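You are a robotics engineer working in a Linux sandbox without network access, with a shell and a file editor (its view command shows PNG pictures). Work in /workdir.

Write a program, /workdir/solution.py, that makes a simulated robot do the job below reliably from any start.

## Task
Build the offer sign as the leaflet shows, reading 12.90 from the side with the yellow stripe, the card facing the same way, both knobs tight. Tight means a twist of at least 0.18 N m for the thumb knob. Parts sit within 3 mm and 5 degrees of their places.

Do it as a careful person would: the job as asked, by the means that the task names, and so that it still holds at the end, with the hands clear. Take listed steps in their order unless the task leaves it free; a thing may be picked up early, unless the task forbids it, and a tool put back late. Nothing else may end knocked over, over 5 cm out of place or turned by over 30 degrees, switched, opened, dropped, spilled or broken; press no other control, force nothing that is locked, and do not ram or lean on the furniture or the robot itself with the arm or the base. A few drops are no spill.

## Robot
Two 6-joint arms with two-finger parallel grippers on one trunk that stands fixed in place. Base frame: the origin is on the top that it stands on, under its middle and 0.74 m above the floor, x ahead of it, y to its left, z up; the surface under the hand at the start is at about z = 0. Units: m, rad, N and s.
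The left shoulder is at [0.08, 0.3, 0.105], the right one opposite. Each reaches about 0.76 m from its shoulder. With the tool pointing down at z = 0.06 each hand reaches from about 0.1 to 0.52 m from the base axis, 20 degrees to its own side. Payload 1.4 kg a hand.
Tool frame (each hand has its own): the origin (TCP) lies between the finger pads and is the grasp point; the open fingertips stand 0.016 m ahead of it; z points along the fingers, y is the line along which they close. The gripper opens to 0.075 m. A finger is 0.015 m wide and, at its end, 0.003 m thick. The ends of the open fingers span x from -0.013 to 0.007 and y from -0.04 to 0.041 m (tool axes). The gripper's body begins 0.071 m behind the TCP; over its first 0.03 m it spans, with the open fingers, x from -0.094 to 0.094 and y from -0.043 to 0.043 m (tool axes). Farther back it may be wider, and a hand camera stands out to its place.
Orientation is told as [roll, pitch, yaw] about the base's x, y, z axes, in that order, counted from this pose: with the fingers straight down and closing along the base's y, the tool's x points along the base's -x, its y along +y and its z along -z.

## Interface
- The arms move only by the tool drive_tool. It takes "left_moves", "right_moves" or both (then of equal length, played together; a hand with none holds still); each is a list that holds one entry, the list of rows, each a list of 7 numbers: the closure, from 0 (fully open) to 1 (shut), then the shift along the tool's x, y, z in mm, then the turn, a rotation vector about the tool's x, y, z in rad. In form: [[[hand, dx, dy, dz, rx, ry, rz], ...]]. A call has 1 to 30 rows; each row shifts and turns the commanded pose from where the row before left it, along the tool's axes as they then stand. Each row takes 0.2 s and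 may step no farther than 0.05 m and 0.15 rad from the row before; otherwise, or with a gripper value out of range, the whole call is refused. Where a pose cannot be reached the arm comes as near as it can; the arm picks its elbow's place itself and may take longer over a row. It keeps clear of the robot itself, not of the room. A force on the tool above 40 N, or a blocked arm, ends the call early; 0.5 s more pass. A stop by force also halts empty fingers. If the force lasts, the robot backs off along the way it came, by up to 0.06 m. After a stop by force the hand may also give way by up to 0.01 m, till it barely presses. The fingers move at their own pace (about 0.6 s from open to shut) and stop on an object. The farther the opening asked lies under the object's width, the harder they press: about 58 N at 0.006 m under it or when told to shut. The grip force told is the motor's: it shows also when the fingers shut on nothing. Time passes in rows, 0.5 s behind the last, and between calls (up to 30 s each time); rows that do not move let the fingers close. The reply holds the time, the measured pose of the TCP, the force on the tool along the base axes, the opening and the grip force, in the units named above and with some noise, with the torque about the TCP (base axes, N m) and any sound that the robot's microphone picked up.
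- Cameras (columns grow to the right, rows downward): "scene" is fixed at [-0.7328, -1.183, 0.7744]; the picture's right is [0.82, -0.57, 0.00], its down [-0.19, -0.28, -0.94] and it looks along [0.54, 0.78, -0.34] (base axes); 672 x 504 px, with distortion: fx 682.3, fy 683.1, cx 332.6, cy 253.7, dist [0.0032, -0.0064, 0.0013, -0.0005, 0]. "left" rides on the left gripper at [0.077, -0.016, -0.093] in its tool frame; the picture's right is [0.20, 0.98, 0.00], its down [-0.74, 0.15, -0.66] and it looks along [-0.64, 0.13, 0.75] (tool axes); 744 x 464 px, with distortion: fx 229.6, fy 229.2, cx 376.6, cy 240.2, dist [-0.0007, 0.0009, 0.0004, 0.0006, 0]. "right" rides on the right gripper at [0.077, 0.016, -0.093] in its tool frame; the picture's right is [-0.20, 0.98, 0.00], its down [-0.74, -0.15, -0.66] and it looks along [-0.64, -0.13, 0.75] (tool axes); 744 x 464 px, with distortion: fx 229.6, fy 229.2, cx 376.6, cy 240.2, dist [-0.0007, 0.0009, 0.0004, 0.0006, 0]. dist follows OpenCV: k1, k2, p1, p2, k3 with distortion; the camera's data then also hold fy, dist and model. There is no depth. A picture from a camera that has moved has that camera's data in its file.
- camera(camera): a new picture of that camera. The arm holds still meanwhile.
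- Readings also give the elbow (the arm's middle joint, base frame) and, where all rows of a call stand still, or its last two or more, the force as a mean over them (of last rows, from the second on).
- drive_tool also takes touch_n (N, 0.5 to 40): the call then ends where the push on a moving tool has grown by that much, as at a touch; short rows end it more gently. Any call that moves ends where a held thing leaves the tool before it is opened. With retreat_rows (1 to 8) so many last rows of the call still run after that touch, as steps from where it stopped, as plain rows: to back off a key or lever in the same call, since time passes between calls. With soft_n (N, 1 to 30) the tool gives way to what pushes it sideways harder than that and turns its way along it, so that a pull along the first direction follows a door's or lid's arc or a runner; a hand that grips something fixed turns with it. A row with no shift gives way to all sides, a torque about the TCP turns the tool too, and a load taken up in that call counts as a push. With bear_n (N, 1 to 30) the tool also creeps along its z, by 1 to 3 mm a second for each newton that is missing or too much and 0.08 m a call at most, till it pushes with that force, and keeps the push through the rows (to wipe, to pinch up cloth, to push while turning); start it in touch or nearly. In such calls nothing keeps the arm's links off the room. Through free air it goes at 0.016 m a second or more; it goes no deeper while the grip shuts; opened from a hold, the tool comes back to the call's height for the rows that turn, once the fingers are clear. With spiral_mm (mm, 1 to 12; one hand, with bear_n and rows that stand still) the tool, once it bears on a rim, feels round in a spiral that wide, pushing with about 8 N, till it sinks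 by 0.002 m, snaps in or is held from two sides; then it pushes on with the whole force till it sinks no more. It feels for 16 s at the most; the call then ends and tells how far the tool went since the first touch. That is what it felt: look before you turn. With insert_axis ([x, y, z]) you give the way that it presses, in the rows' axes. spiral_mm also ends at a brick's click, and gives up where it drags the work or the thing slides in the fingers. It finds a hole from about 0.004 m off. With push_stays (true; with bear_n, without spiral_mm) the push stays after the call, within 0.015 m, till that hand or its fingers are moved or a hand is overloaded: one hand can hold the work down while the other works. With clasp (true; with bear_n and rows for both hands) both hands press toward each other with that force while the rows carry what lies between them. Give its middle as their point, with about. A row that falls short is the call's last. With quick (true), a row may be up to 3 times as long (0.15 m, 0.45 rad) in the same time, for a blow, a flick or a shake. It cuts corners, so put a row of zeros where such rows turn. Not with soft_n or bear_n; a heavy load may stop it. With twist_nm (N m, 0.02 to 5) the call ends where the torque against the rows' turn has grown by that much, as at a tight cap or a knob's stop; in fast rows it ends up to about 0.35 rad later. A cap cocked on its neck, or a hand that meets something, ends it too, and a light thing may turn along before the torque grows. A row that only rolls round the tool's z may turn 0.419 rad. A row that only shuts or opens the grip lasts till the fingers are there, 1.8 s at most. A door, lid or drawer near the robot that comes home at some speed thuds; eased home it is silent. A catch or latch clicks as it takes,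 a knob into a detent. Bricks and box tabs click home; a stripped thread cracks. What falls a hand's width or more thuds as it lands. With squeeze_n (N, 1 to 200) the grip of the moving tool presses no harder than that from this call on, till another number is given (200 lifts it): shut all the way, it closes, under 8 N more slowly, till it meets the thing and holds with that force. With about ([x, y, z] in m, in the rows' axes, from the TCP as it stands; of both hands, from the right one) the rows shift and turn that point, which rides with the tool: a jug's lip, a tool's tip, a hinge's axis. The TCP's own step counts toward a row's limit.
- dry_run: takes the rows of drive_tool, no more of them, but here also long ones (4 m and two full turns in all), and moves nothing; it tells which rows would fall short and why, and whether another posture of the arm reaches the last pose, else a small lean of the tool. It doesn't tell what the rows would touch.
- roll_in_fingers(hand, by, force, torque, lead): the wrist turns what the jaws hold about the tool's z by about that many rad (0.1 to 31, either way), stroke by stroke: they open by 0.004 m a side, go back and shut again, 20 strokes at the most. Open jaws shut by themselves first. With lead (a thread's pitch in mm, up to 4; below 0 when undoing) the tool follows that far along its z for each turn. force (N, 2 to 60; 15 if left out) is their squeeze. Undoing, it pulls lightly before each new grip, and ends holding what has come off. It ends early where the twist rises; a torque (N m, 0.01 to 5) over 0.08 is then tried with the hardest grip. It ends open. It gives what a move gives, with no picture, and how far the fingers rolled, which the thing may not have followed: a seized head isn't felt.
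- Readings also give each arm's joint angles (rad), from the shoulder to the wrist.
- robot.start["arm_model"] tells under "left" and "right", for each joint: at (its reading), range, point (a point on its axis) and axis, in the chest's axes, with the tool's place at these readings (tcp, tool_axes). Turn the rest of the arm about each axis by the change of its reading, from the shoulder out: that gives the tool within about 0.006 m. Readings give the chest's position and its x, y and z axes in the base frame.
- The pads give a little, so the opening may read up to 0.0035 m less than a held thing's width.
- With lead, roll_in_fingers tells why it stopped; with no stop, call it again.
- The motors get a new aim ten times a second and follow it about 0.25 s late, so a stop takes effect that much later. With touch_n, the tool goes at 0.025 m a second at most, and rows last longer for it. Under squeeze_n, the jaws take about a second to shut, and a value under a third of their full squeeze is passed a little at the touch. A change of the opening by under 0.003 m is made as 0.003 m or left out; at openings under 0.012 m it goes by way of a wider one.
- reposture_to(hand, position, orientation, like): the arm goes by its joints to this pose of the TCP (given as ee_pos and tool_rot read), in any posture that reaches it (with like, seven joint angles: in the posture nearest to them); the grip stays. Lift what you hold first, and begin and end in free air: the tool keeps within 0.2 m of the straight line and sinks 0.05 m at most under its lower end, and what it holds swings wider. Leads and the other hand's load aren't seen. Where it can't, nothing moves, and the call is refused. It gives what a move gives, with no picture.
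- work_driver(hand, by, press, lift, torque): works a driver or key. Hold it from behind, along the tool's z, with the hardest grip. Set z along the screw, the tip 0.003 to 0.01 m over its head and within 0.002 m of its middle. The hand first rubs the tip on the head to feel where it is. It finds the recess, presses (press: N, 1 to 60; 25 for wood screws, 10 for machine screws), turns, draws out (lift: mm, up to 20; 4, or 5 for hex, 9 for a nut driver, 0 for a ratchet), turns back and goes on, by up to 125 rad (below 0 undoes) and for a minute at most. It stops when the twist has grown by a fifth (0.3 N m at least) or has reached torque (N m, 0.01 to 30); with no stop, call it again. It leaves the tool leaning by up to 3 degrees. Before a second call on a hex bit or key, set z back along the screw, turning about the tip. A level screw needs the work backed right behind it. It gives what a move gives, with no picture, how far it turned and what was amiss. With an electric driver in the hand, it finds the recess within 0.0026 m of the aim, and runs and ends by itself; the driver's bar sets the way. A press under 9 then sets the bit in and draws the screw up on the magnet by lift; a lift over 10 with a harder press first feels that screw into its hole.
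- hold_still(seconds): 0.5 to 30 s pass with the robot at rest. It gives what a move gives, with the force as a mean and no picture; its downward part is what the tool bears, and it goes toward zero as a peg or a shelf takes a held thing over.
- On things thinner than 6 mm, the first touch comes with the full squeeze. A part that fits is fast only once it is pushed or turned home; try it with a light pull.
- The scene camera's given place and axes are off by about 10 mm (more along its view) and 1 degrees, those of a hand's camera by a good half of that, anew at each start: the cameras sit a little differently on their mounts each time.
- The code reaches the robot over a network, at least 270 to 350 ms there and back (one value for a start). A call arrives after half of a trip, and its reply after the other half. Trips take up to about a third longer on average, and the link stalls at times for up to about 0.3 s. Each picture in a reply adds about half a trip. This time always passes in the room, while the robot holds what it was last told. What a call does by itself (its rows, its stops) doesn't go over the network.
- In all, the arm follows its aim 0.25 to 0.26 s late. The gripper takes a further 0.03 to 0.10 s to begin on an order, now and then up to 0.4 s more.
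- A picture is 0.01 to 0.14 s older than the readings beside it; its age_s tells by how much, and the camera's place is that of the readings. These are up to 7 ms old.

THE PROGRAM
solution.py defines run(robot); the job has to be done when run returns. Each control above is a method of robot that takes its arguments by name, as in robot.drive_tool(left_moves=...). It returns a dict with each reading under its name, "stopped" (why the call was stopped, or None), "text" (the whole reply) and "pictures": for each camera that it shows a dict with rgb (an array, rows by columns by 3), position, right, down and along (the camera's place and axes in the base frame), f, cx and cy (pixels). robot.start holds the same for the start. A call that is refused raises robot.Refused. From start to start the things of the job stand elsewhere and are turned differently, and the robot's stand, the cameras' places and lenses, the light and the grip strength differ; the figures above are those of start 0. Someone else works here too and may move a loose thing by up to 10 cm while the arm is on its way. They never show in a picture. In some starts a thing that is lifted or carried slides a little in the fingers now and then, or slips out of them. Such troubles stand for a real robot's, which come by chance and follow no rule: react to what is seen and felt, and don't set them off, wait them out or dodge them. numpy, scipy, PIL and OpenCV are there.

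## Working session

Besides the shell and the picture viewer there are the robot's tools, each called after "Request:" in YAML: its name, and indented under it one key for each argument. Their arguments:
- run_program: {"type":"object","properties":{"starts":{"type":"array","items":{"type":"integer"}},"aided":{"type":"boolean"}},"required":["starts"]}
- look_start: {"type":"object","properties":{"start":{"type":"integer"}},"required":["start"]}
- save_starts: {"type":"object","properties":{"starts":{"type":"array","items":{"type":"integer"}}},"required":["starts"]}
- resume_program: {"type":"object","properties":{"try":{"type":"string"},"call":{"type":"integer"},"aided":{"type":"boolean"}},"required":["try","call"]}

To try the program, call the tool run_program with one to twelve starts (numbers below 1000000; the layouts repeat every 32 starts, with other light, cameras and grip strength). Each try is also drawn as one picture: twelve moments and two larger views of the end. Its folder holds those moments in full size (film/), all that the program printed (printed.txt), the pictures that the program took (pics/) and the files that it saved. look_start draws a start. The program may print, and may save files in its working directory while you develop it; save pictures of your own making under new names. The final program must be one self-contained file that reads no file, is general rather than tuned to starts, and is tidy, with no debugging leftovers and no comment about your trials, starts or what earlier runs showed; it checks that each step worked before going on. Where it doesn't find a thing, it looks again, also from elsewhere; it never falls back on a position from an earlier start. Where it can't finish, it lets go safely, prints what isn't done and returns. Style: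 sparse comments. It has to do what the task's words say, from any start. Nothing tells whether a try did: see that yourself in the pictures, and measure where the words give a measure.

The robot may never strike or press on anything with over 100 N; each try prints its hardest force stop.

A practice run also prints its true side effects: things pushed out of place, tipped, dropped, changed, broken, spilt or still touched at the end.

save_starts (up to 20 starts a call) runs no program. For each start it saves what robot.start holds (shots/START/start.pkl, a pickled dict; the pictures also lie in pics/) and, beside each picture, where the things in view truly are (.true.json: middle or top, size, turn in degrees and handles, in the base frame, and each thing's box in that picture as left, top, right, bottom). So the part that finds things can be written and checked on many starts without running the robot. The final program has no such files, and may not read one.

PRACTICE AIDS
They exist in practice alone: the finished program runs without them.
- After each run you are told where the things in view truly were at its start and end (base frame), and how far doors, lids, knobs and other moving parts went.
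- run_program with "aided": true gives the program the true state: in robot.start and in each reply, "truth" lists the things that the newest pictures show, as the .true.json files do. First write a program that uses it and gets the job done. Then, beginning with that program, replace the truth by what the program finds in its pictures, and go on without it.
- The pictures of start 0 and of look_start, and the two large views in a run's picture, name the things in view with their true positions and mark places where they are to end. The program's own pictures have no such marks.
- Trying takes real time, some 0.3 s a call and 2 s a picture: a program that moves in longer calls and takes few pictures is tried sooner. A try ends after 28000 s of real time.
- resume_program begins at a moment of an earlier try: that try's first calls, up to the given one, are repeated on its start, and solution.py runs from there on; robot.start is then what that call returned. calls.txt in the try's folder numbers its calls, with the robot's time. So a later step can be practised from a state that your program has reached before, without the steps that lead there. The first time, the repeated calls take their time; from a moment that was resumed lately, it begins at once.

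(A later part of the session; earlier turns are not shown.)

```bash
cd /workdir; cat src/k_grasp.py src/m_handle.py
```

```text
# ---------------------------------------------------------------- choosing a grasp

TIP = np.array([0, 0, 0.016])
PAD = grid(np.linspace(-0.006, 0.006, 4), [0], np.linspace(0, 0.015, 5))
OPENING, TIGHTEST = 0.012, 0.005


class Grasps:
    """Poses of the tool in a part's frame, with the width between the fingers and a cost for each."""

    def __init__(self, shape):
        found = []
        for face, (across, centre, half, tips) in enumerate(self.faces(shape)):
            spins = across @ rot(1, np.radians(np.arange(0, 360, 7.5))) @ DOWN
            turns = np.concatenate([spins, spins @ rot(2, np.pi)])
            for tip in centre + tips @ across.T:
                tools = frame(tip - turned(turns, TIP), turns)
                share = (abs((apply(tools, PAD) - centre) @ across) <= half).all(-1).mean(1)
                found += [(tools[k], 2 * half[1], 0.8 * (1 - share[k]) + 2.5 * norm(tip), 100 * face + k)
                          for k in np.flatnonzero(share > 0.4)]
        poses, widths, costs, kinds = map(np.array, zip(*found))
        boxes = [(frame(box[:3]), box[3:]) for box in shape.boxes]
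        palm = np.vstack([PALM, PALM * [1, -1, 1, 1]])
        fits = gaps_to_boxes(apply(poses, palm[:, :3]), palm[:, 3], boxes).min(1) > 0.01
        self.poses, self.widths, self.costs, self.kinds = poses[fits], widths[fits], costs[fits], kinds[fits]
        self.central = self.various(norm(apply(self.poses, TIP) - shape.boxes[0, :3]), None)

    def various(self, costs, count):
        """The cheapest grasps that differ in their direction."""
        order = np.argsort(costs)[:np.isfinite(costs).sum()]
        return order[np.sort(np.unique(self.kinds[order], return_index=True)[1])][:count]

    @staticmethod
    def faces(shape):
        """Pairs of faces to pinch: their axes (y across), centre, half size and places for the fingertips."""
        centre, half = shape.boxes[0, :3], shape.boxes[0, 3:]
        if shape is KNOB:
            for across in rot(2, np.arange(6) * np.pi / 6):
                yield across, centre, np.array([0.014, 0.014, 0.0075]), grid([0], [0], [-0.005, -0.007, 0])
        elif shape is POST:
            for across in rot(2, np.array([0, QUARTER])):
                yield across, centre, half, grid([-0.004, 0, 0.004], [0], np.arange(-0.025, 0.062, 0.017))
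        elif shape is CARD:
            yield np.eye(3), centre, half, grid(np.arange(-4, 5) * 0.017, [0], [0.017, 0.004, -0.01])
        elif shape.size[0] > 0.1:
            yield np.eye(3), centre, half, grid(np.linspace(-0.11, 0.11, 21), [0], np.array([3.2, 5, 7]) * MM - half[2])
        else:
            heights = [-0.012, -0.002, 0.007, 0.013]
            yield np.eye(3), centre, half, grid(spaced(2 * half[0], 0.009, 1), [0], heights)
            yield rot(2, QUARTER), centre, half[[1, 0, 2]], grid([-0.003, 0, 0.003], [0], heights)


@cache
def grasps_of(shape):
    return Grasps(shape)


Plan = namedtuple("Plan", "cost arm grasp width seat")
LIFT = np.array([0.028 * EZ, 0 * EZ])


class Seat:
    """Where a part is let go, in the frame of what bears it, and the offsets by which it gets there."""

    def __init__(self, bearer, local, path=LIFT, cost=0, final=True):
        self.bearer, self.local, self.path, self.cost, self.final = bearer, local, np.array(path), cost, final

    def place(self):
        return self.bearer.T @ self.local

    def poses(self):
        return self.bearer.T @ shifted(self.local, self.path)


def lifted(T):
    return np.array([shifted(T, lift) for lift in LIFT])


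class Grasper(Reader):
    """Finds grasps that serve both where a part is and where it has to go."""

    def hold_costs(self, arm, thing, path, among=slice(None)):
        """What it costs to hold a thing with each of the grasps all along a path; inf if it can't be."""
        grasps, boxes = grasps_of(thing.shape), self.obstacles([thing])
        poses, widths = (inv(thing.T)[None], arm.gap) if thing.arm else (grasps.poses[among], grasps.widths[among])
        tools = path[..., None, :, :] @ poses
        widths = np.broadcast_to(widths, tools.shape[1:-2]).ravel()
        stages = tools.reshape(len(path), -1, 4, 4)
        costs = np.where(stages[0, :, 2, 2] > 0.05, np.inf, 0)
        for stage in stages:
            left = np.flatnonzero(costs < np.inf)
            costs[left[~within_limits(arm.solve(stage[left]))]] = np.inf
        for stage, opening in [(stages[-1], OPENING)] + [(stage, 0) for stage in stages]:
            left = np.flatnonzero(costs < np.inf)
            q = arm.solve(stage[left])
            room = self.clearance(arm, q, widths[left] + opening, boxes, working=True, alone=True)
            slack = np.minimum(np.minimum(q - LOW, HIGH - q).min(1), (q[:, 2] - ELBOW_BEND - 0.15) / 2)
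            far = ramp(norm(pos(stage[left])[:, :2] - arm.home[:2]), 0.3, 0.7)
            cost = 1.5 * ramp(room, 0.02, TIGHTEST) ** 2 + ramp(slack, 0.25, 0.04) ** 2 + 0.6 * far
            costs[left] = np.where(room > TIGHTEST, np.maximum(costs[left], cost), np.inf)
        return costs.reshape(tools.shape[1:-2])

    def way_out(self, arm, thing, T, tool, gap, alone=True):
        """A tool pose clear of a thing at T, with a free straight way to it from the given one."""
        boxes = self.obstacles([thing]) + thing.boxes(T)
        along, back = tool[:3, 0], -tool[:3, 2]
        clearance = partial(self.clearance, arm, gap=gap, boxes=boxes, alone=alone)
        least = min(TIGHTEST, clearance(arm.solve(tool[None]), working=True)[0] - 0.001)
        best = None, 0.007
        for way in (unit(EZ + back), back, EZ, unit(back + along), unit(back - along), along, -along):
            poses = shifted(tool, np.arange(1, 9)[:, None] * 0.01 * way)
            q = arm.solve(poses)
            count = np.cumprod(within_limits(q, 0.02)).sum()
            count = np.cumprod(clearance(q[:count], working=True) > least).sum()
            for pose, room in zip(poses, clearance(q[:count])):
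                if room > best[1] + 0.001:
                    best = pose, room
                if room > 0.018:
                    return pose
        return best[0]

    def best_plan(self, thing, options):
        """The cheapest of (cost, arm, grasp's index, seat) whose approach and retreat are free too."""
        grasps = grasps_of(thing.shape)
        for cost, arm, k, seat in sorted(options, key=lambda option: option[0])[:60]:
            grasp, width = grasps.poses[k], grasps.widths[k]
            if cost < np.inf and all(self.way_out(arm, thing, T, T @ grasp, width + OPENING) is not None
                                     for T in (thing.T, seat.poses()[-1])):
                return Plan(cost, arm, grasp, width, seat)
        return None

    def free_spots(self, thing, turns):
        """Poses in which a thing can be set down on the table, clear of all else."""
        places = grid(np.arange(0.08, 0.62, 0.035), np.arange(-0.7, 0.7, 0.035), [0])
        places = places[self.on_bench(places) & (np.minimum(*(norm(places - arm.home) for arm in self.arms)) < 0.5)]
        rests = RNG.choice(thing.shape.resting(turns), 2500)
        poses = frame(places[RNG.integers(len(places), size=2500)], rot(2, RNG.uniform(0, 2 * np.pi, 2500))) @ rests
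        room = gaps_to_boxes(apply(poses, thing.shape.rim), 0, self.obstacles([thing])).min(1)
        return poses[room > 0.022][:500]

    def onward_costs(self, thing, spots, ahead, regrasps):
        """What it costs to go on from each spot, by way of so many other spots at most; ahead tells it for each grasp."""
        grasps, onward, tables = grasps_of(thing.shape), np.full(len(spots), np.inf), []
        for arm, costs in ahead.items():
            among = np.r_[grasps.various(costs, 10), grasps.central[:None if regrasps else 0]]
            tables.append((costs[among], grasps.costs[among] + 3, self.hold_costs(arm, thing, lifted(spots), among)))
        for straight, again, holds in tables * (1 + 2 * regrasps):
            held = np.minimum(straight, again + (onward[:, None] + holds).min(0, initial=np.inf) if regrasps else np.inf)
            onward = np.minimum(onward, (held + holds).min(1, initial=np.inf))
        return onward

    def misgivings(self, arm, tools):
        """Extra cost for grasps like those that have been tried already."""
        return sum(ramp(norm(between(tool, tools) * [8, 8, 8, 1, 1, 1]), 0.6, 0.1) for each, tool in self.tried if each is arm)

    def plan(self, thing, seats, by_table=False):
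        """A plan that takes a thing to one of seats, or else one that sets it down where it is fewer grasps from them."""
        grasps = grasps_of(thing.shape)
        fetch = {arm: grasps.costs + self.misgivings(arm, thing.T @ grasps.poses)
                 + self.hold_costs(arm, thing, lifted(thing.T)) for arm in self.arms}
        bring = {arm: np.array([seat.cost + self.hold_costs(arm, thing, seat.poses()) for seat in seats])
                 for arm in self.arms}
        totals = {arm: fetch[arm] + bring[arm].min(0) for arm in self.arms}
        direct = self.best_plan(thing, [(totals[arm][k], arm, k, seats[bring[arm][:, k].argmin()])
                                        for arm in self.arms for k in np.argsort(totals[arm])[:60] if not by_table])
        ahead = {arm: grasps.costs + costs.min(0) for arm, costs in bring.items()}
        upright, floor = thing.T[2, 2] > 0.9, min(map(np.min, ahead.values()))
        if thing.shape in IN_HOLDER and upright or direct and direct.cost < floor + 1.3:
            return direct
        if min(map(np.min, fetch.values())) == np.inf:
            return None
        usual, any_way = stances_of(thing.shape)
        for turns, regrasps in ((usual, 0), (usual if upright else np.vstack([usual, usual, any_way]), 2)):
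            spots = self.free_spots(thing, turns)[:300 if regrasps else 500]
            onward = self.onward_costs(thing, spots, ahead, regrasps)
            handy = np.argsort(onward)[:np.isfinite(onward).sum()]
            for k in range(0, len(handy), 60):
                options = self.set_down_options(thing, fetch, spots[handy[k:k + 60]], 2 * onward[handy[k:k + 60]])
                plan = self.best_plan(thing, [o for o in options if not direct or o[0] + 0.5 < 2 * direct.cost])
                if plan or direct:
                    return plan or direct
        return direct

    def set_down_options(self, thing, fetch, spots, costs):
        seats, options = [Seat(self.base, inv(self.base.T) @ spot, final=False) for spot in spots], []
        for arm in self.arms:
            among = grasps_of(thing.shape).various(fetch[arm], 50)
            totals = costs[:, None] + fetch[arm][among] + self.hold_costs(arm, thing, lifted(spots), among)
            options += [(totals[i, k], arm, among[k], seats[i]) for i, k in np.argwhere(totals < np.inf)]
        return options
# ---------------------------------------------------------------- picking up and putting down

IN_HAND = np.array([1.5, 0.3, 1.5, 10, 30, 10]) * 1e-3
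SLIDING = np.array([6, 0.3, 6, 15, 130, 15]) * 1e-3
SEATED = np.array([1, 0.7, 1, 10, 5, 10]) * 1e-3
UNSEATED = np.array([2, 2, 4, 40, 25, 25]) * 1e-3
PADS = frame(TIP)


def foot_points(shape):
    return grid([-0.5, 0.5], [0], [-0.5]) * shape.size


class Handler(Grasper):
    """Takes parts up and brings them to their seats, guided by the cameras."""

    def __init__(self, robot):
        super().__init__(robot)
        self.built, self.trusted, self.unread, self.tried = set(), set(), set(), []

    def stand_off(self, arm, T, lift):
        """A posture that keeps the tool by about lift above T."""
        inward = unit((arm.home - pos(T)) * [1, 1, 0])
        ways = np.array([EZ, EZ + 0.5 * inward, EZ + inward, 0.6 * EZ, 0.6 * EZ + inward, 0.3 * EZ])
        q = arm.solve(shifted(T, lift * ways))
        q = q[within_limits(q)]
        q = q[self.clearance(arm, q, arm.gap, self.obstacles([arm.held]), self.load_of(arm)) > 0.015]
        return q[0] if len(q) else arm.solve(T)

    def loose_things(self):
        return [thing for thing in self.known() if not thing.arm and thing.T[2, 3] < 0.03
                and thing not in (self.base, self.leaflet, *self.built, *self.stowed)]

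    def check_table(self, arm, target):
        """Look whether the target, and the loose things about it, are still in their places."""
        loose = [thing for thing in self.loose_things()
                 if norm(pos(thing.T) - pos(target.T)) < 0.13 + thing.shape.size[0] / 2]
        picture = self.snap(arm)
        self.take_in(picture, skip=loose)
        shares = {thing: self.locate(thing, [picture], thing.scatter(ON_TABLE)) for thing in loose}
        note("check", [min(shares[thing], default=-1) for thing in sorted(loose, key=lambda t: t is not target)], target)
        for thing in loose:
            if min(shares[thing], default=1) < (0.35 if thing is target else 0.2) and thing not in self.trusted:
                raise Astray(thing)

    def approach(self, arm, thing, grasp):
        """Bring the open fingers around a thing, looking at it on the way."""
        def entry():
            T = self.way_out(arm, thing, thing.T, thing.T @ grasp, arm.gap)
            if T is None:
                raise Trouble(f"no way in to the {thing.name}")
            return T

        self.go(arm, self.stand_off(arm, entry(), max(0.075 - apply(entry(), TIP)[2], 0.03)))
        self.check_table(arm, thing)
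        self.go(arm, arm.solve(entry()))
        self.check_table(arm, thing)
        start = arm.tool()
        self.drive.line(arm, thing.T @ grasp, push=0)
        if norm(pos(arm.tool()) - pos(thing.T @ grasp)) > 0.011:
            self.drive.line(arm, start, push=0)
            raise Trouble(f"the hand does not get to the {thing.name}")

    def fetch(self, thing, plan):
        arm, drive = plan.arm, self.drive
        self.tried.append((arm, thing.T @ plan.grasp))
        self.park(self.other(arm))
        drive.grip(arm, plan.width + OPENING)
        self.approach(arm, thing, plan.grasp)
        note("at", self.look(arm)[thing], thing)
        drive.settle(arm, thing.T @ plan.grasp, TIP[None], 0.0012, tries=3)
        drive.grip(arm, 0, 30 if thing in (self.card, *self.tiles) else 200)
        note("gap", arm.gap, None)
        if not max(plan.width - 0.005, plan.width / 3) < arm.gap < plan.width + 0.003:
            drive.grip(arm, max(plan.width, arm.gap) + OPENING)
            self.withdraw(arm, thing)
            raise Astray(thing)
        slip = between(PADS, inv(arm.tool()) @ thing.T @ plan.grasp @ PADS) * [1, 0, 1, 0, 1, 0]
        self.put(thing, nudged(PADS, slip) @ inv(plan.grasp @ PADS), IN_HAND, arm, TIP)
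        arm.held, arm.held_gap = thing, arm.gap
        self.stowed = [each for each in self.stowed if each is not thing]
        drive.line(arm, shifted(arm.tool(), LIFT[0]))
        note("lifted", self.look(arm)[thing], thing)

    def watch(self, arm, seat):
        """Bring the other arm's camera to where it sees the held thing meet its seat, across this arm's view."""
        thing, watcher = arm.held, self.other(arm)
        corners = grid([-0.5, 0, 0.5], [-0.5, 0.5], [-0.5, 0, 0.5]) * (thing.shape.size + 0.004)
        points = np.vstack([apply(thing.pose(), corners), *apply(seat.poses()[[0, 1]], corners[::3] + 0.004 * EZ)])
        own_ray = unit(pos(arm.tool() @ arm.lens()) - points.mean(0))

        def merit(shown, rays, q):
            ray = rays.mean(1)
            return (3.5 * shown.mean(1) * ramp(norm(ray), 0.75, 0.2) * (0.3 + 0.7 * norm(np.cross(unit(ray), own_ray)))
                    * ramp(unit(ray)[:, 2], 1.2, 0.7) * ramp(pos(watcher.tool(q))[:, 2], 0.04, 0.16))

        centres, radii = arm.balls(self.drive.reach(arm, seat.poses()[[0, -1]] @ inv(thing.T)), FULL_GAP)
        taboo = [(frame(centre), np.full(3, radius))
                 for balls in centres for centre, radius in zip(balls, radii) if radius > 0.015]
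        q, worth = self.viewpoint(watcher, points, merit, [thing], taboo)
        note("watch", worth, None)
        if worth > 0.3:
            self.visit(watcher, q)

    def look_with_both(self, arm, thing):
        """Measure a thing that is held, or has just been let go, with both cameras. Gives the shares that they find."""
        keep(self, arm, thing)
        pictures = [self.snap(each) for each in (self.other(arm), arm)]
        for picture in pictures:
            self.take_in(picture, skip=[thing])
        if thing.arm:
            self.loosen(thing, thing.scatter(IN_HAND / 2, TIP))
        shares = self.locate(thing, pictures, thing.scatter(SLIDING, TIP) if thing.arm else thing.scatter(UNSEATED))
        note("both", shares, thing)
        return shares

    def align(self, arm, seat):
        thing = arm.held
        points = foot_points(thing.shape)
        for _ in range(4):
            self.look_with_both(arm, thing)
            T = seat.poses()[0]
            if norm((apply(thing.pose(), points) - apply(T, points)) * [1, 1, 0.3]).max() < 0.0009:
                break
            self.drive.settle(arm, T @ inv(thing.T), apply(thing.T, points), 0.0007)

    def above(self, arm, T):
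        """How far the held thing's foot is above where it would be at T."""
        points = foot_points(arm.held.shape)
        return (apply(arm.held.pose(), points) - apply(T, points))[:, 2].mean()

    def wiggle(self, arm, T, radius, depth=0.004):
        """Circle the held thing about its place, bearing down lightly, so that it drops in where it fits."""
        thing = arm.held
        level = shifted(T, (self.above(arm, T) - depth) * EZ)
        angles = np.arange(29) * np.pi / 4 + RNG.uniform(0, 2 * np.pi)
        size = np.interp(np.arange(29), [0, 20, 24, 28], [0.2, 1, 1, 0]) * radius
        moves = np.zeros((29, 6))
        moves[:, :3] = size[:, None] * rot(2, angles)[..., 0] * [0.5 if thing in self.tiles else 1, 1, 1] @ axes(T).T
        moves[:, 5] = size * np.sin(0.37 * angles) * min(1 / thing.shape.size[0], 12)
        self.drive.follow(arm, self.drive.reach(arm, nudged(level, moves) @ inv(thing.T)), push=0, rest=1)

    def lower(self, arm, seat):
        thing = arm.held
        for k in range(1, len(seat.path)):
            T = seat.poses()[k]
            self.drive.line(arm, shifted(T, -0.002 * EZ * (seat.path[k, 2] == 0)) @ inv(thing.T), 0.002, push=0)
            if seat.path[k, 0] != seat.path[k - 1, 0] and seat.path[k, 2] > 0:
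                self.drive.settle(arm, T @ inv(thing.T), apply(thing.T, foot_points(thing.shape)), 0.0012, tries=3)
            note("down %.3f" % seat.path[k][2], self.above(arm, T), thing)
            for radius in (0.002, 0.0035, 0.005, None):
                if self.above(arm, T) < 0.003:
                    break
                if radius is None:
                    raise Trouble(f"the {thing.name} does not go in")
                self.wiggle(arm, T, radius)
                note(" wiggled", self.above(arm, T), thing)

    def back_out(self, arm, seat):
        """Lift the held thing straight off a seat that it is on."""
        way = pos(seat.poses()[0]) - pos(arm.held.pose())
        if norm(way[:2]) < 0.015 and way[2] > 0.002:
            self.drive.line(arm, shifted(arm.tool(), way[2] * EZ), 0.003, push=0)

    def withdraw(self, arm, thing):
        T = self.way_out(arm, thing, thing.T, arm.tool(), arm.gap, alone=False)
        self.drive.line(arm, shifted(arm.tool(), -0.025 * arm.tool()[:3, 2]) if T is None else T)

    def release(self, arm, T, spread):
        thing, arm.held = arm.held, None
        self.put(thing, T, spread)
        self.drive.grip(arm, arm.gap + OPENING + 0.002)
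        self.withdraw(arm, thing)

    def insert(self, arm, seat):
        """Put the held thing into its seat, let go, and see that it has stayed there."""
        thing = arm.held
        self.back_out(arm, seat)
        self.go(arm, self.stand_off(arm, seat.poses()[0] @ inv(thing.T), 0.025))
        self.watch(arm, seat)
        self.look_with_both(arm, thing)
        self.go(arm, self.drive.reach(arm, [seat.poses()[0] @ inv(thing.T)])[0])
        self.align(arm, seat)
        self.lower(arm, seat)
        along = apply(inv(seat.place()), pos(thing.pose())) * EX if thing in self.tiles else np.zeros(3)
        self.release(arm, seat.place() @ frame(along), SEATED)
        for tile in self.built.intersection(self.tiles) if thing in self.tiles else ():
            self.loosen(tile, np.outer(*2 * [np.r_[0.0015 * tile.T[:3, 0], 0, 0, 0]]))
        shares = self.look_with_both(arm, thing) or [0]
        if max(shares) < 0.72 and np.mean(shares) < 0.55:
            raise Astray(thing)

    def set_down(self, arm, seat):
        thing = arm.held
        self.go(arm, self.stand_off(arm, seat.poses()[0] @ inv(thing.T), 0.02))
        self.watch(arm, seat)
        self.look_with_both(arm, thing)
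        self.go(arm, self.drive.reach(arm, [seat.poses()[0] @ inv(thing.T)])[0])
        self.drive.line(arm, shifted(seat.place(), -0.002 * EZ) @ inv(thing.T), 0.003, push=0)
        self.release(arm, seat.place(), ON_TABLE)
        self.check_table(arm, thing)
```

```bash
cd /workdir; cat src/i_drive.py src/n_seats.py src/p_knobs.py src/q_rake.py
```

```text
# ---------------------------------------------------------------- driving

def rows_through(q):
    poses = chain(q)[2]
    steps = inv(poses[:-1]) @ poses[1:]
    return np.c_[pos(steps) / MM, log_rot(axes(steps))]


class Driver:
    """Sends joint paths as rows, leading each joint by the lag that its friction causes."""

    def __init__(self, robot, arms):
        self.robot, self.arms, self.reply = robot, arms, None
        self.take(robot.hold_still(seconds=1.5))
        self.tool_from_camera = {arm: inv(camera_told(robot.camera(camera=arm.name)["pictures"][arm.name]))
                                 @ pose_told(self.reply, arm.name) for arm in arms}

    def take(self, reply):
        self.reply = reply
        for arm in self.arms:
            arm.read(reply)
        return reply

    def picture(self, arm):
        shot = self.robot.camera(camera=arm.name)["pictures"][arm.name]
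        arm.read_pose(camera_told(shot) @ self.tool_from_camera[arm])
        return Picture(arm, self.arms, shot)

    def anchor(self, arm, aim):
        """Rows only add to the commanded pose, and one that falls short offsets it; this sets it outright."""
        for q in (aim, arm.q):
            T = shifted(chain(q)[2], arm.home)
            like = np.insert(q * [-arm.side, 1, 1, 1, arm.side, arm.side] + [0, 0, 0, 0, np.pi / 2, 0], 2, 0)
            angles = Rotation.from_matrix(axes(T) @ DOWN).as_euler("xyz")
            with suppress(self.robot.Refused):
                self.take(self.robot.reposture_to(hand=arm.name, position=pos(T).tolist(),
                                                  orientation=angles.tolist(), like=like.tolist()))
                break
        arm.aim, arm.goal, arm.lean = q.copy(), arm.q.copy(), np.zeros(6)

    def send(self, arm, aims, rest=2, **options):
        path = [arm.aim]
        for aim in np.clip([*aims] + [aims[-1]] * rest, LOW + 0.004, HIGH - 0.004):
            for count in itertools.count(1):
                rows = rows_through(np.linspace(path[-1], aim, count + 1))
                if norm(rows[:, :3]).max() < 49 and norm(rows[:, 3:]).max() < 0.148:
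                    break
            path += list(np.linspace(path[-1], aim, count + 1)[1:])
        path, later = np.array(path[:31]), path[31:]
        rows = np.c_[np.full(len(path) - 1, arm.closure), rows_through(path)].round(9)
        self.command(arm, moves=[rows.tolist()], **options)
        arm.aim = path[-1]
        if "out of reach" in self.reply["text"]:
            self.anchor(arm, arm.q)
        if later:
            self.send(arm, later, 0, **options)

    def command(self, arm, moves, **options):
        try:
            stopped = self.take(self.robot.drive_tool(**{arm.name + "_moves": moves}, **options))["stopped"]
        except self.robot.Refused as refusal:
            stopped = refusal
        if stopped or arm.has_lost():
            self.anchor(arm, arm.q)
            raise Astray(arm.held) if arm.has_lost() else Trouble(f"the {arm.name} arm stopped: {stopped}")

    def follow(self, arm, goals, push=None, rest=2, **options):
        """Take the joints through goals. With push, a lead for their aims, the hand is meant to touch."""
        aims, start, end = [], arm.q, goals[-1]
        busy = abs(np.array(goals) - start).max(0) > 0.0015
        for goal in goals:
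            step = goal - arm.goal
            arm.lean = busy * np.where(abs(step) > 1e-4, np.sign(step), arm.lean)
            arm.way = np.clip(arm.way + busy * step / 0.002, -1, 1)
            aims.append(self.neutral(arm, goal) + arm.lean * arm.lag)
            arm.goal = goal
        self.send(arm, np.array(aims) + (0 if push is None else push), rest, **options)
        beyond = chain(arm.q)[2][2, 3] < chain(end)[2][2, 3]
        if push is None or beyond and not np.any(push):
            miss = np.clip(end - arm.q, -0.012, 0.012) * abs(arm.lean) * (abs(arm.q - start) > 0.002)
            arm.bias = np.clip(arm.bias + 0.4 * miss, -0.02, 0.02)
            arm.lag = np.clip(arm.lag + 0.25 * miss * arm.lean, 0.5 * FRICTION_LAG, 1.8 * FRICTION_LAG)
        arm.goal = arm.q.copy()

    def travel(self, arm, corners):
        if abs(corners[-1] - arm.q).max() > 0.5:
            self.anchor(arm, arm.q)
        goals, last = [], arm.goal
        for corner in corners:
            poses = chain(np.linspace(last, corner, 9))[2]
            steps = between(poses[:-1], poses[1:])
            count = 3 + int(8 * max(norm(steps[:, :3]).max() / 0.04, norm(steps[:, 3:]).max() / 0.13))
            pace = np.minimum(np.minimum(np.arange(count), np.arange(count)[::-1]) * 0.45 + 0.25, 1)
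            goals += list(last + (corner - last) * (pace.cumsum() / pace.sum())[:, None])
            last = corner
        self.follow(arm, goals)

    def rise(self, arm):
        """Straight up from wherever the hand is, pitching it only as far as the wrist needs."""
        T = chain(arm.q)[2]
        pitches = exp_rot(np.arange(0, 1.2, 0.03)[:, None] * -chain(arm.q)[1][1])
        goals = []
        for lift in np.arange(0.02, max(0.245 - T[2, 3], 0.03), 0.02):
            q = joint_angles(frame(pos(T) + lift * EZ, pitches @ axes(T)))
            goals += list(q[within_limits(q)][:1])
        self.anchor(arm, goals[0] if goals else arm.q)
        if goals:
            self.follow(arm, goals)

    def reach(self, arm, poses):
        """Joint goals that take the tool through poses."""
        way = np.clip(arm.way + (arm.solve(poses[-1], arm.way) - arm.q) / 0.002, -1, 1)
        goals = arm.solve(np.array(poses), way)
        if not within_limits(goals, -0.01).all():
            raise Trouble(f"out of the {arm.name} arm's reach")
        return goals

    def line(self, arm, T, pace=0.004, push=None):
        """Straight to T, at so many metres a row."""
        start = arm.tool()
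        step = between(start, T)
        count = int(max(norm(step[:3]), norm(step[3:]) / 8) / pace) + 2
        self.follow(arm, self.reach(arm, nudged(start, step * np.linspace(0, 1, count + 1)[1:, None])), push)

    def lead(self, arm, q, force, point):
        """How far the aims must lead for the hand to push with force at a point of the tool's frame."""
        return arm.jacobian(q).T @ np.r_[force, np.cross(apply(arm.tool(q), point), force)] / STIFFNESS

    def neutral(self, arm, q):
        """The aim that would hold the arm at q if its joints had no friction."""
        return q + arm.bias + (self.lead(arm, q, arm.held.shape.weight * EZ, pos(arm.held.T)) if arm.held else 0)

    def settle(self, arm, T, points, tolerance, tries=6):
        """Jog sticking joints with short pulses till points of the tool lie as they would at T."""
        extra = np.full(6, 0.005)
        for _ in range(tries):
            if norm(apply(arm.tool(), points) - apply(T, points)).max() < tolerance:
                return True
            goal, start = self.reach(arm, [T])[0], arm.q
            way = np.sign(goal - start) * (abs(goal - start) > [0.001, 0.001, 0.001, 0.0015, 0.0015, 0.002])
            self.send(arm, self.neutral(arm, goal) + np.outer([1, 0], way * (arm.lag + extra)), rest=1)
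            share = (arm.q - start) * way / np.maximum(abs(goal - start), 1e-4)
            extra += abs(way) * np.select([share < 0.3, share > 1.6], [0.003, -0.003], 0)
            arm.way = np.clip(arm.way + (arm.q - start) / 0.002, -1, 1)
            arm.goal, arm.lean = arm.q.copy(), np.zeros(6)
        return False

    def grip(self, arm, gap, squeeze=200):
        arm.closure, arm.lean = float(np.clip(1 - gap / FULL_GAP, 0, 1)), np.zeros(6)
        self.send(arm, [self.neutral(arm, arm.q)], rest=4 if gap else 8, squeeze_n=squeeze)
        arm.goal = arm.q.copy()
# ---------------------------------------------------------------- where the parts go

TILE_PLACES = dict(zip(PRICE, np.array([-63.5, -30, -3.5, 23.5, 60.5]) * MM))
FEET = {POST: 0.014, TILE_RAIL: 0.04, CARD_RAIL: 0.094, CARD: 0.105, TOP_RAIL: 0.162, KNOB: 0.179}
FEET.update(dict.fromkeys(TILES.values(), 0.048))
SHOULDER, STUD_TOP, KNOB_HOME = 0.162, 0.184, 0.184


def place(shape, x=0, yaw=0):
    """A part's place in the frame of the base."""
    return frame((x, 0, FEET[shape] + (shape.size[2] - BASE.size[2]) / 2), rot(2, yaw))


def rises(*heights):
    return np.outer(heights, EZ)


def post_seats(base, x):
    return [Seat(base, place(POST, x, yaw), rises(0.03, 0.015, 0)) for yaw in np.arange(4) * QUARTER]


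def rail_seats(base, shape, drops):
    heights = np.r_[STUD_TOP + np.array([0.007, -0.007]), SHOULDER - np.arange(0.007, 0.2, 0.025)]
    heights -= FEET[shape]
    return [Seat(base, place(shape, 0, yaw), rises(*heights[heights > drop + 0.004], drop), 25 * drop)
            for yaw in (0, np.pi) for drop in drops]


def tile_seats(rail, mark):
    """A tile comes down clear of its inner neighbour and closes up to it; the outer ones push the row together."""
    shape, x = TILES[mark], TILE_PLACES[mark]
    clear, push = 0.0045 * np.sign(x) * (mark != "."), -0.0015 * np.sign(x) * (mark in "10")
    path = [(clear, 0, 0.056), (clear, 0, 0.01), (push, 0, 0.01), (push / 2, 0, 0)]
    return [Seat(rail, inv(place(TILE_RAIL)) @ place(shape, x), path)]


def card_seats(rail):
    return [Seat(rail, inv(place(CARD_RAIL)) @ place(CARD), rises(0.014, 0))]


def knob_seats(base, x):
    return [Seat(base, place(KNOB, x, yaw), rises(0.012, 0)) for yaw in np.arange(12) * np.pi / 6]


def holder_seats(holder, shape):
    return [Seat(holder, frame(spot, rot(2, yaw)), rises(0.03, 0.015, 0)) for spot in IN_HOLDER.get(shape, ())
            for yaw in np.arange(0, 4, 1 if shape is POST else 2) * QUARTER]
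# ---------------------------------------------------------------- turning the knobs

KNOB_GAP, LIGHT_GRIP, TIGHT = 0.04, 8, 0.32
SINKING = np.array([0, 0, 0.6, 0, 0, 0]) * 1e-3


class Turner(Handler):
    """Runs a knob down with a grip that slips when it seats, then twists it tight by the wrist's torque."""

    def stroke_for(self, knob):
        """The arm, its grasp and the yaws of the longest clockwise stroke about the knob."""
        boxes, yaws, strokes = self.obstacles([knob]), np.arange(0, -4 * np.pi, -0.1), []
        for arm, tilt in itertools.product(self.arms, np.arange(-0.8, 0.81, 0.1)):
            grasp = frame(0.004 * EZ, rot(1, tilt) @ DOWN) @ frame(-0.009 * EZ)
            q = arm.solve(frame(pos(knob.T), rot(2, yaws)) @ grasp)
            free = within_limits(q, 0.08)
            free[free] = self.clearance(arm, q[free], KNOB_GAP, boxes, working=True, alone=True) > TIGHTEST
            runs = np.split(np.arange(len(yaws)), np.flatnonzero(np.diff(free)) + 1)
            strokes += [(0.1 * len(run) - abs(tilt), arm, grasp, yaws[run]) for run in runs if free[run].sum() > 6]
        if not strokes:
            raise Failure("a knob is out of reach for turning")
        return max(strokes, key=lambda stroke: stroke[0])[1:]

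    def twist(self, arm, knob, step):
        """Turn on about the knob in small steps, giving the wrist's torque about the upright after each."""
        start, centre = arm.tool(), frame(pos(knob.T))
        for k in itertools.count(1):
            goals = self.drive.reach(arm, [centre @ frame(R=rot(2, -step * k)) @ inv(centre) @ start])
            self.drive.follow(arm, goals, push=1e-9)
            arm.goal = goals[-1]
            yield self.drive.reply[arm.name + "_wrist_torque"][2]

    def twists_tight(self, arm, knob, idle, room):
        """Twist the firmly held knob for as long as it resists; whether it took the torque wanted."""
        last = 0
        for k, torque in zip(range(int(room / 0.04)), self.twist(arm, knob, 0.04)):
            note("twist", torque - idle, None)
            if min(torque - idle, last + 0.05) > TIGHT:
                return True
            if k >= 3 and torque - idle < 0.08:
                break
            last = torque - idle
        return False

    def tighten(self, knob):
        (arm, grasp, yaws), drive = self.stroke_for(knob), self.drive
        note("stroke " + arm.name, [yaws[0], yaws[-1], grasp[2, 0]], knob)
        self.park(self.other(arm))
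        drive.grip(arm, KNOB_GAP)
        knob.T = frame(pos(knob.T), rot(2, yaws[0]))
        self.approach(arm, knob, grasp)
        idle, tight = np.median(list(itertools.islice(self.twist(arm, knob, 0.04), 6))[2:]), False
        note("idle", idle, None)

        def tools(angles):
            return frame(pos(knob.T), rot(2, angles)) @ grasp

        drive.line(arm, tools(yaws[0]))
        for turns in np.arange(0, 11, (yaws[0] - yaws[-1]) / 2 / np.pi):
            self.loosen(knob, knob.scatter(SINKING))
            note("turn %.1f" % turns, self.look(arm)[knob], knob)
            drive.settle(arm, tools(yaws[0]), 0.009 * EZ[None], 0.0012, tries=2)
            firm = turns > 4 or knob.T[2, 3] < KNOB_HOME + 0.001
            drive.grip(arm, 0, 200 if firm else LIGHT_GRIP)
            if arm.gap < 0.02:
                drive.grip(arm, KNOB_GAP)
                self.withdraw(arm, knob)
                raise Astray(knob)
            tight = firm and self.twists_tight(arm, knob, idle, min(yaws[0] - yaws[-1], 0.8))
            if tight:
                break
            goals = drive.reach(arm, tools(yaws[2 * firm:]))
            drive.follow(arm, goals, np.array([drive.lead(arm, q, -3 * EZ, TIP) for q in goals]), squeeze_n=LIGHT_GRIP)
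            drive.grip(arm, KNOB_GAP)
            drive.follow(arm, drive.reach(arm, tools(yaws[::-1])))
        drive.grip(arm, KNOB_GAP)
        self.withdraw(arm, knob)
        self.loosen(knob, knob.scatter(SINKING))
        note("turned", self.look(arm)[knob], knob)
        if not tight or knob.T[2, 3] > KNOB_HOME + 0.003:
            raise Trouble("the knob does not tighten")
# ---------------------------------------------------------------- drawing far things nearer

class Raker(Turner):
    """Draws a thing that lies too far away to be grasped over the table, with the shut fingers on top of it."""

    def rake_strokes(self, arm, thing, low):
        """Possible strokes: cost, arm, the tool's poses, and the things that get pushed along."""
        fixed, boxes = self.obstacles(low), self.obstacles([thing])
        swing, pitch, roll = grid(np.arange(-0.6, 0.61, 0.15), np.arange(0.4, 1, 0.08), [-1.6, 0, 1.6]).T
        offsets = [0, -0.2, 0.2, -0.35, 0.35] if thing in self.rails else [0]
        for offset, veer, length in grid(offsets, [0, -0.3, 0.3, -0.6, 0.6], [0.05, 0.11]):
            spot = apply(thing.T, offset * thing.shape.size * EX) * [1, 1, 2]
            bearing = np.arctan2(*(spot - arm.home)[1::-1])
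            pull = -length * rot(2, bearing + veer)[:, 0]
            swept = apply(shifted(thing.T, np.outer(np.linspace(0.2, 1, 9), pull)), thing.shape.rim)
            turns = rot(2, bearing + swing) @ rot(1, -pitch) @ rot(2, roll) @ DOWN
            stages = np.array([0.025 * EZ, 0 * EZ, pull / 2, pull, pull + 0.03 * EZ])[:, None]
            poses = frame(spot - 0.005 * unit(pull) + 0.002 * EZ + stages - turns @ TIP, turns)
            q = arm.solve(poses)
            room = 1.0 * (within_limits(q).all(0) & (gaps_to_boxes(swept, 0, fixed).min() > 0.015))
            for stage, around in zip(q, [boxes] * 2 + [fixed] * 3):
                left = room > 0.008
                room[left] = np.minimum(room[left], self.clearance(arm, stage[left], 0, around, working=True, alone=True))
            pushed = [each for each in low if each is not thing and gaps_to_boxes(swept, 0, each.boxes()).min() < 0.01]
            costs = (pitch + abs(swing) / 2 + 2 * ramp(room, 0.025, 0.008) + ramp(q[1, :, 2] - ELBOW_BEND, 0.7, 0.2)
                     + 3 * norm(spot - arm.home) - 2 * abs(offset) + abs(veer) + len(pushed) - 15 * length)
            for k in np.flatnonzero(room > 0.008):
                yield costs[k], arm, poses[:, k], pushed

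    def best_stroke(self, thing):
        low = [each for each in self.loose_things() if each in (thing, *self.rails, *self.knobs)]
        strokes = [stroke for arm in self.arms if thing.T[2, 3] < 0.016 for stroke in self.rake_strokes(arm, thing, low)]
        return min(strokes, key=lambda stroke: stroke[0], default=None)

    def rake(self, thing, stroke):
        """Gives the things that have been moved."""
        cost, arm, poses, pushed = stroke
        note("rake " + arm.name, [cost, poses[0, 2, 2], norm(pos(poses[3]) - pos(poses[1])), len(pushed)], thing)
        pull, poses, drive = pos(poses[3]) - pos(poses[1]), inv(thing.T) @ poses, self.drive
        self.park(self.other(arm))
        drive.grip(arm, 0, LIGHT_GRIP)
        self.go(arm, self.stand_off(arm, thing.T @ poses[0], 0.05))
        self.check_table(arm, thing)
        self.go(arm, arm.solve(thing.T @ poses[0]))
        self.check_table(arm, thing)
        poses = thing.T @ poses
        drive.line(arm, poses[1], push=0)
        note("landed", r1(apply(inv(thing.T) @ arm.tool(), TIP)), thing)
        for T in poses[[1, 3]]:
            drive.line(arm, T, 0.003, drive.lead(arm, arm.solve(T), -4 * EZ, TIP))
            note("dragged", r1(apply(inv(thing.T) @ arm.tool(), TIP)), thing)
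        drive.line(arm, shifted(arm.tool(), 0.03 * EZ), push=0)
        for each in (thing, *pushed):
            self.put(each, shifted(each.T, pull))
        return [thing, *pushed]
```

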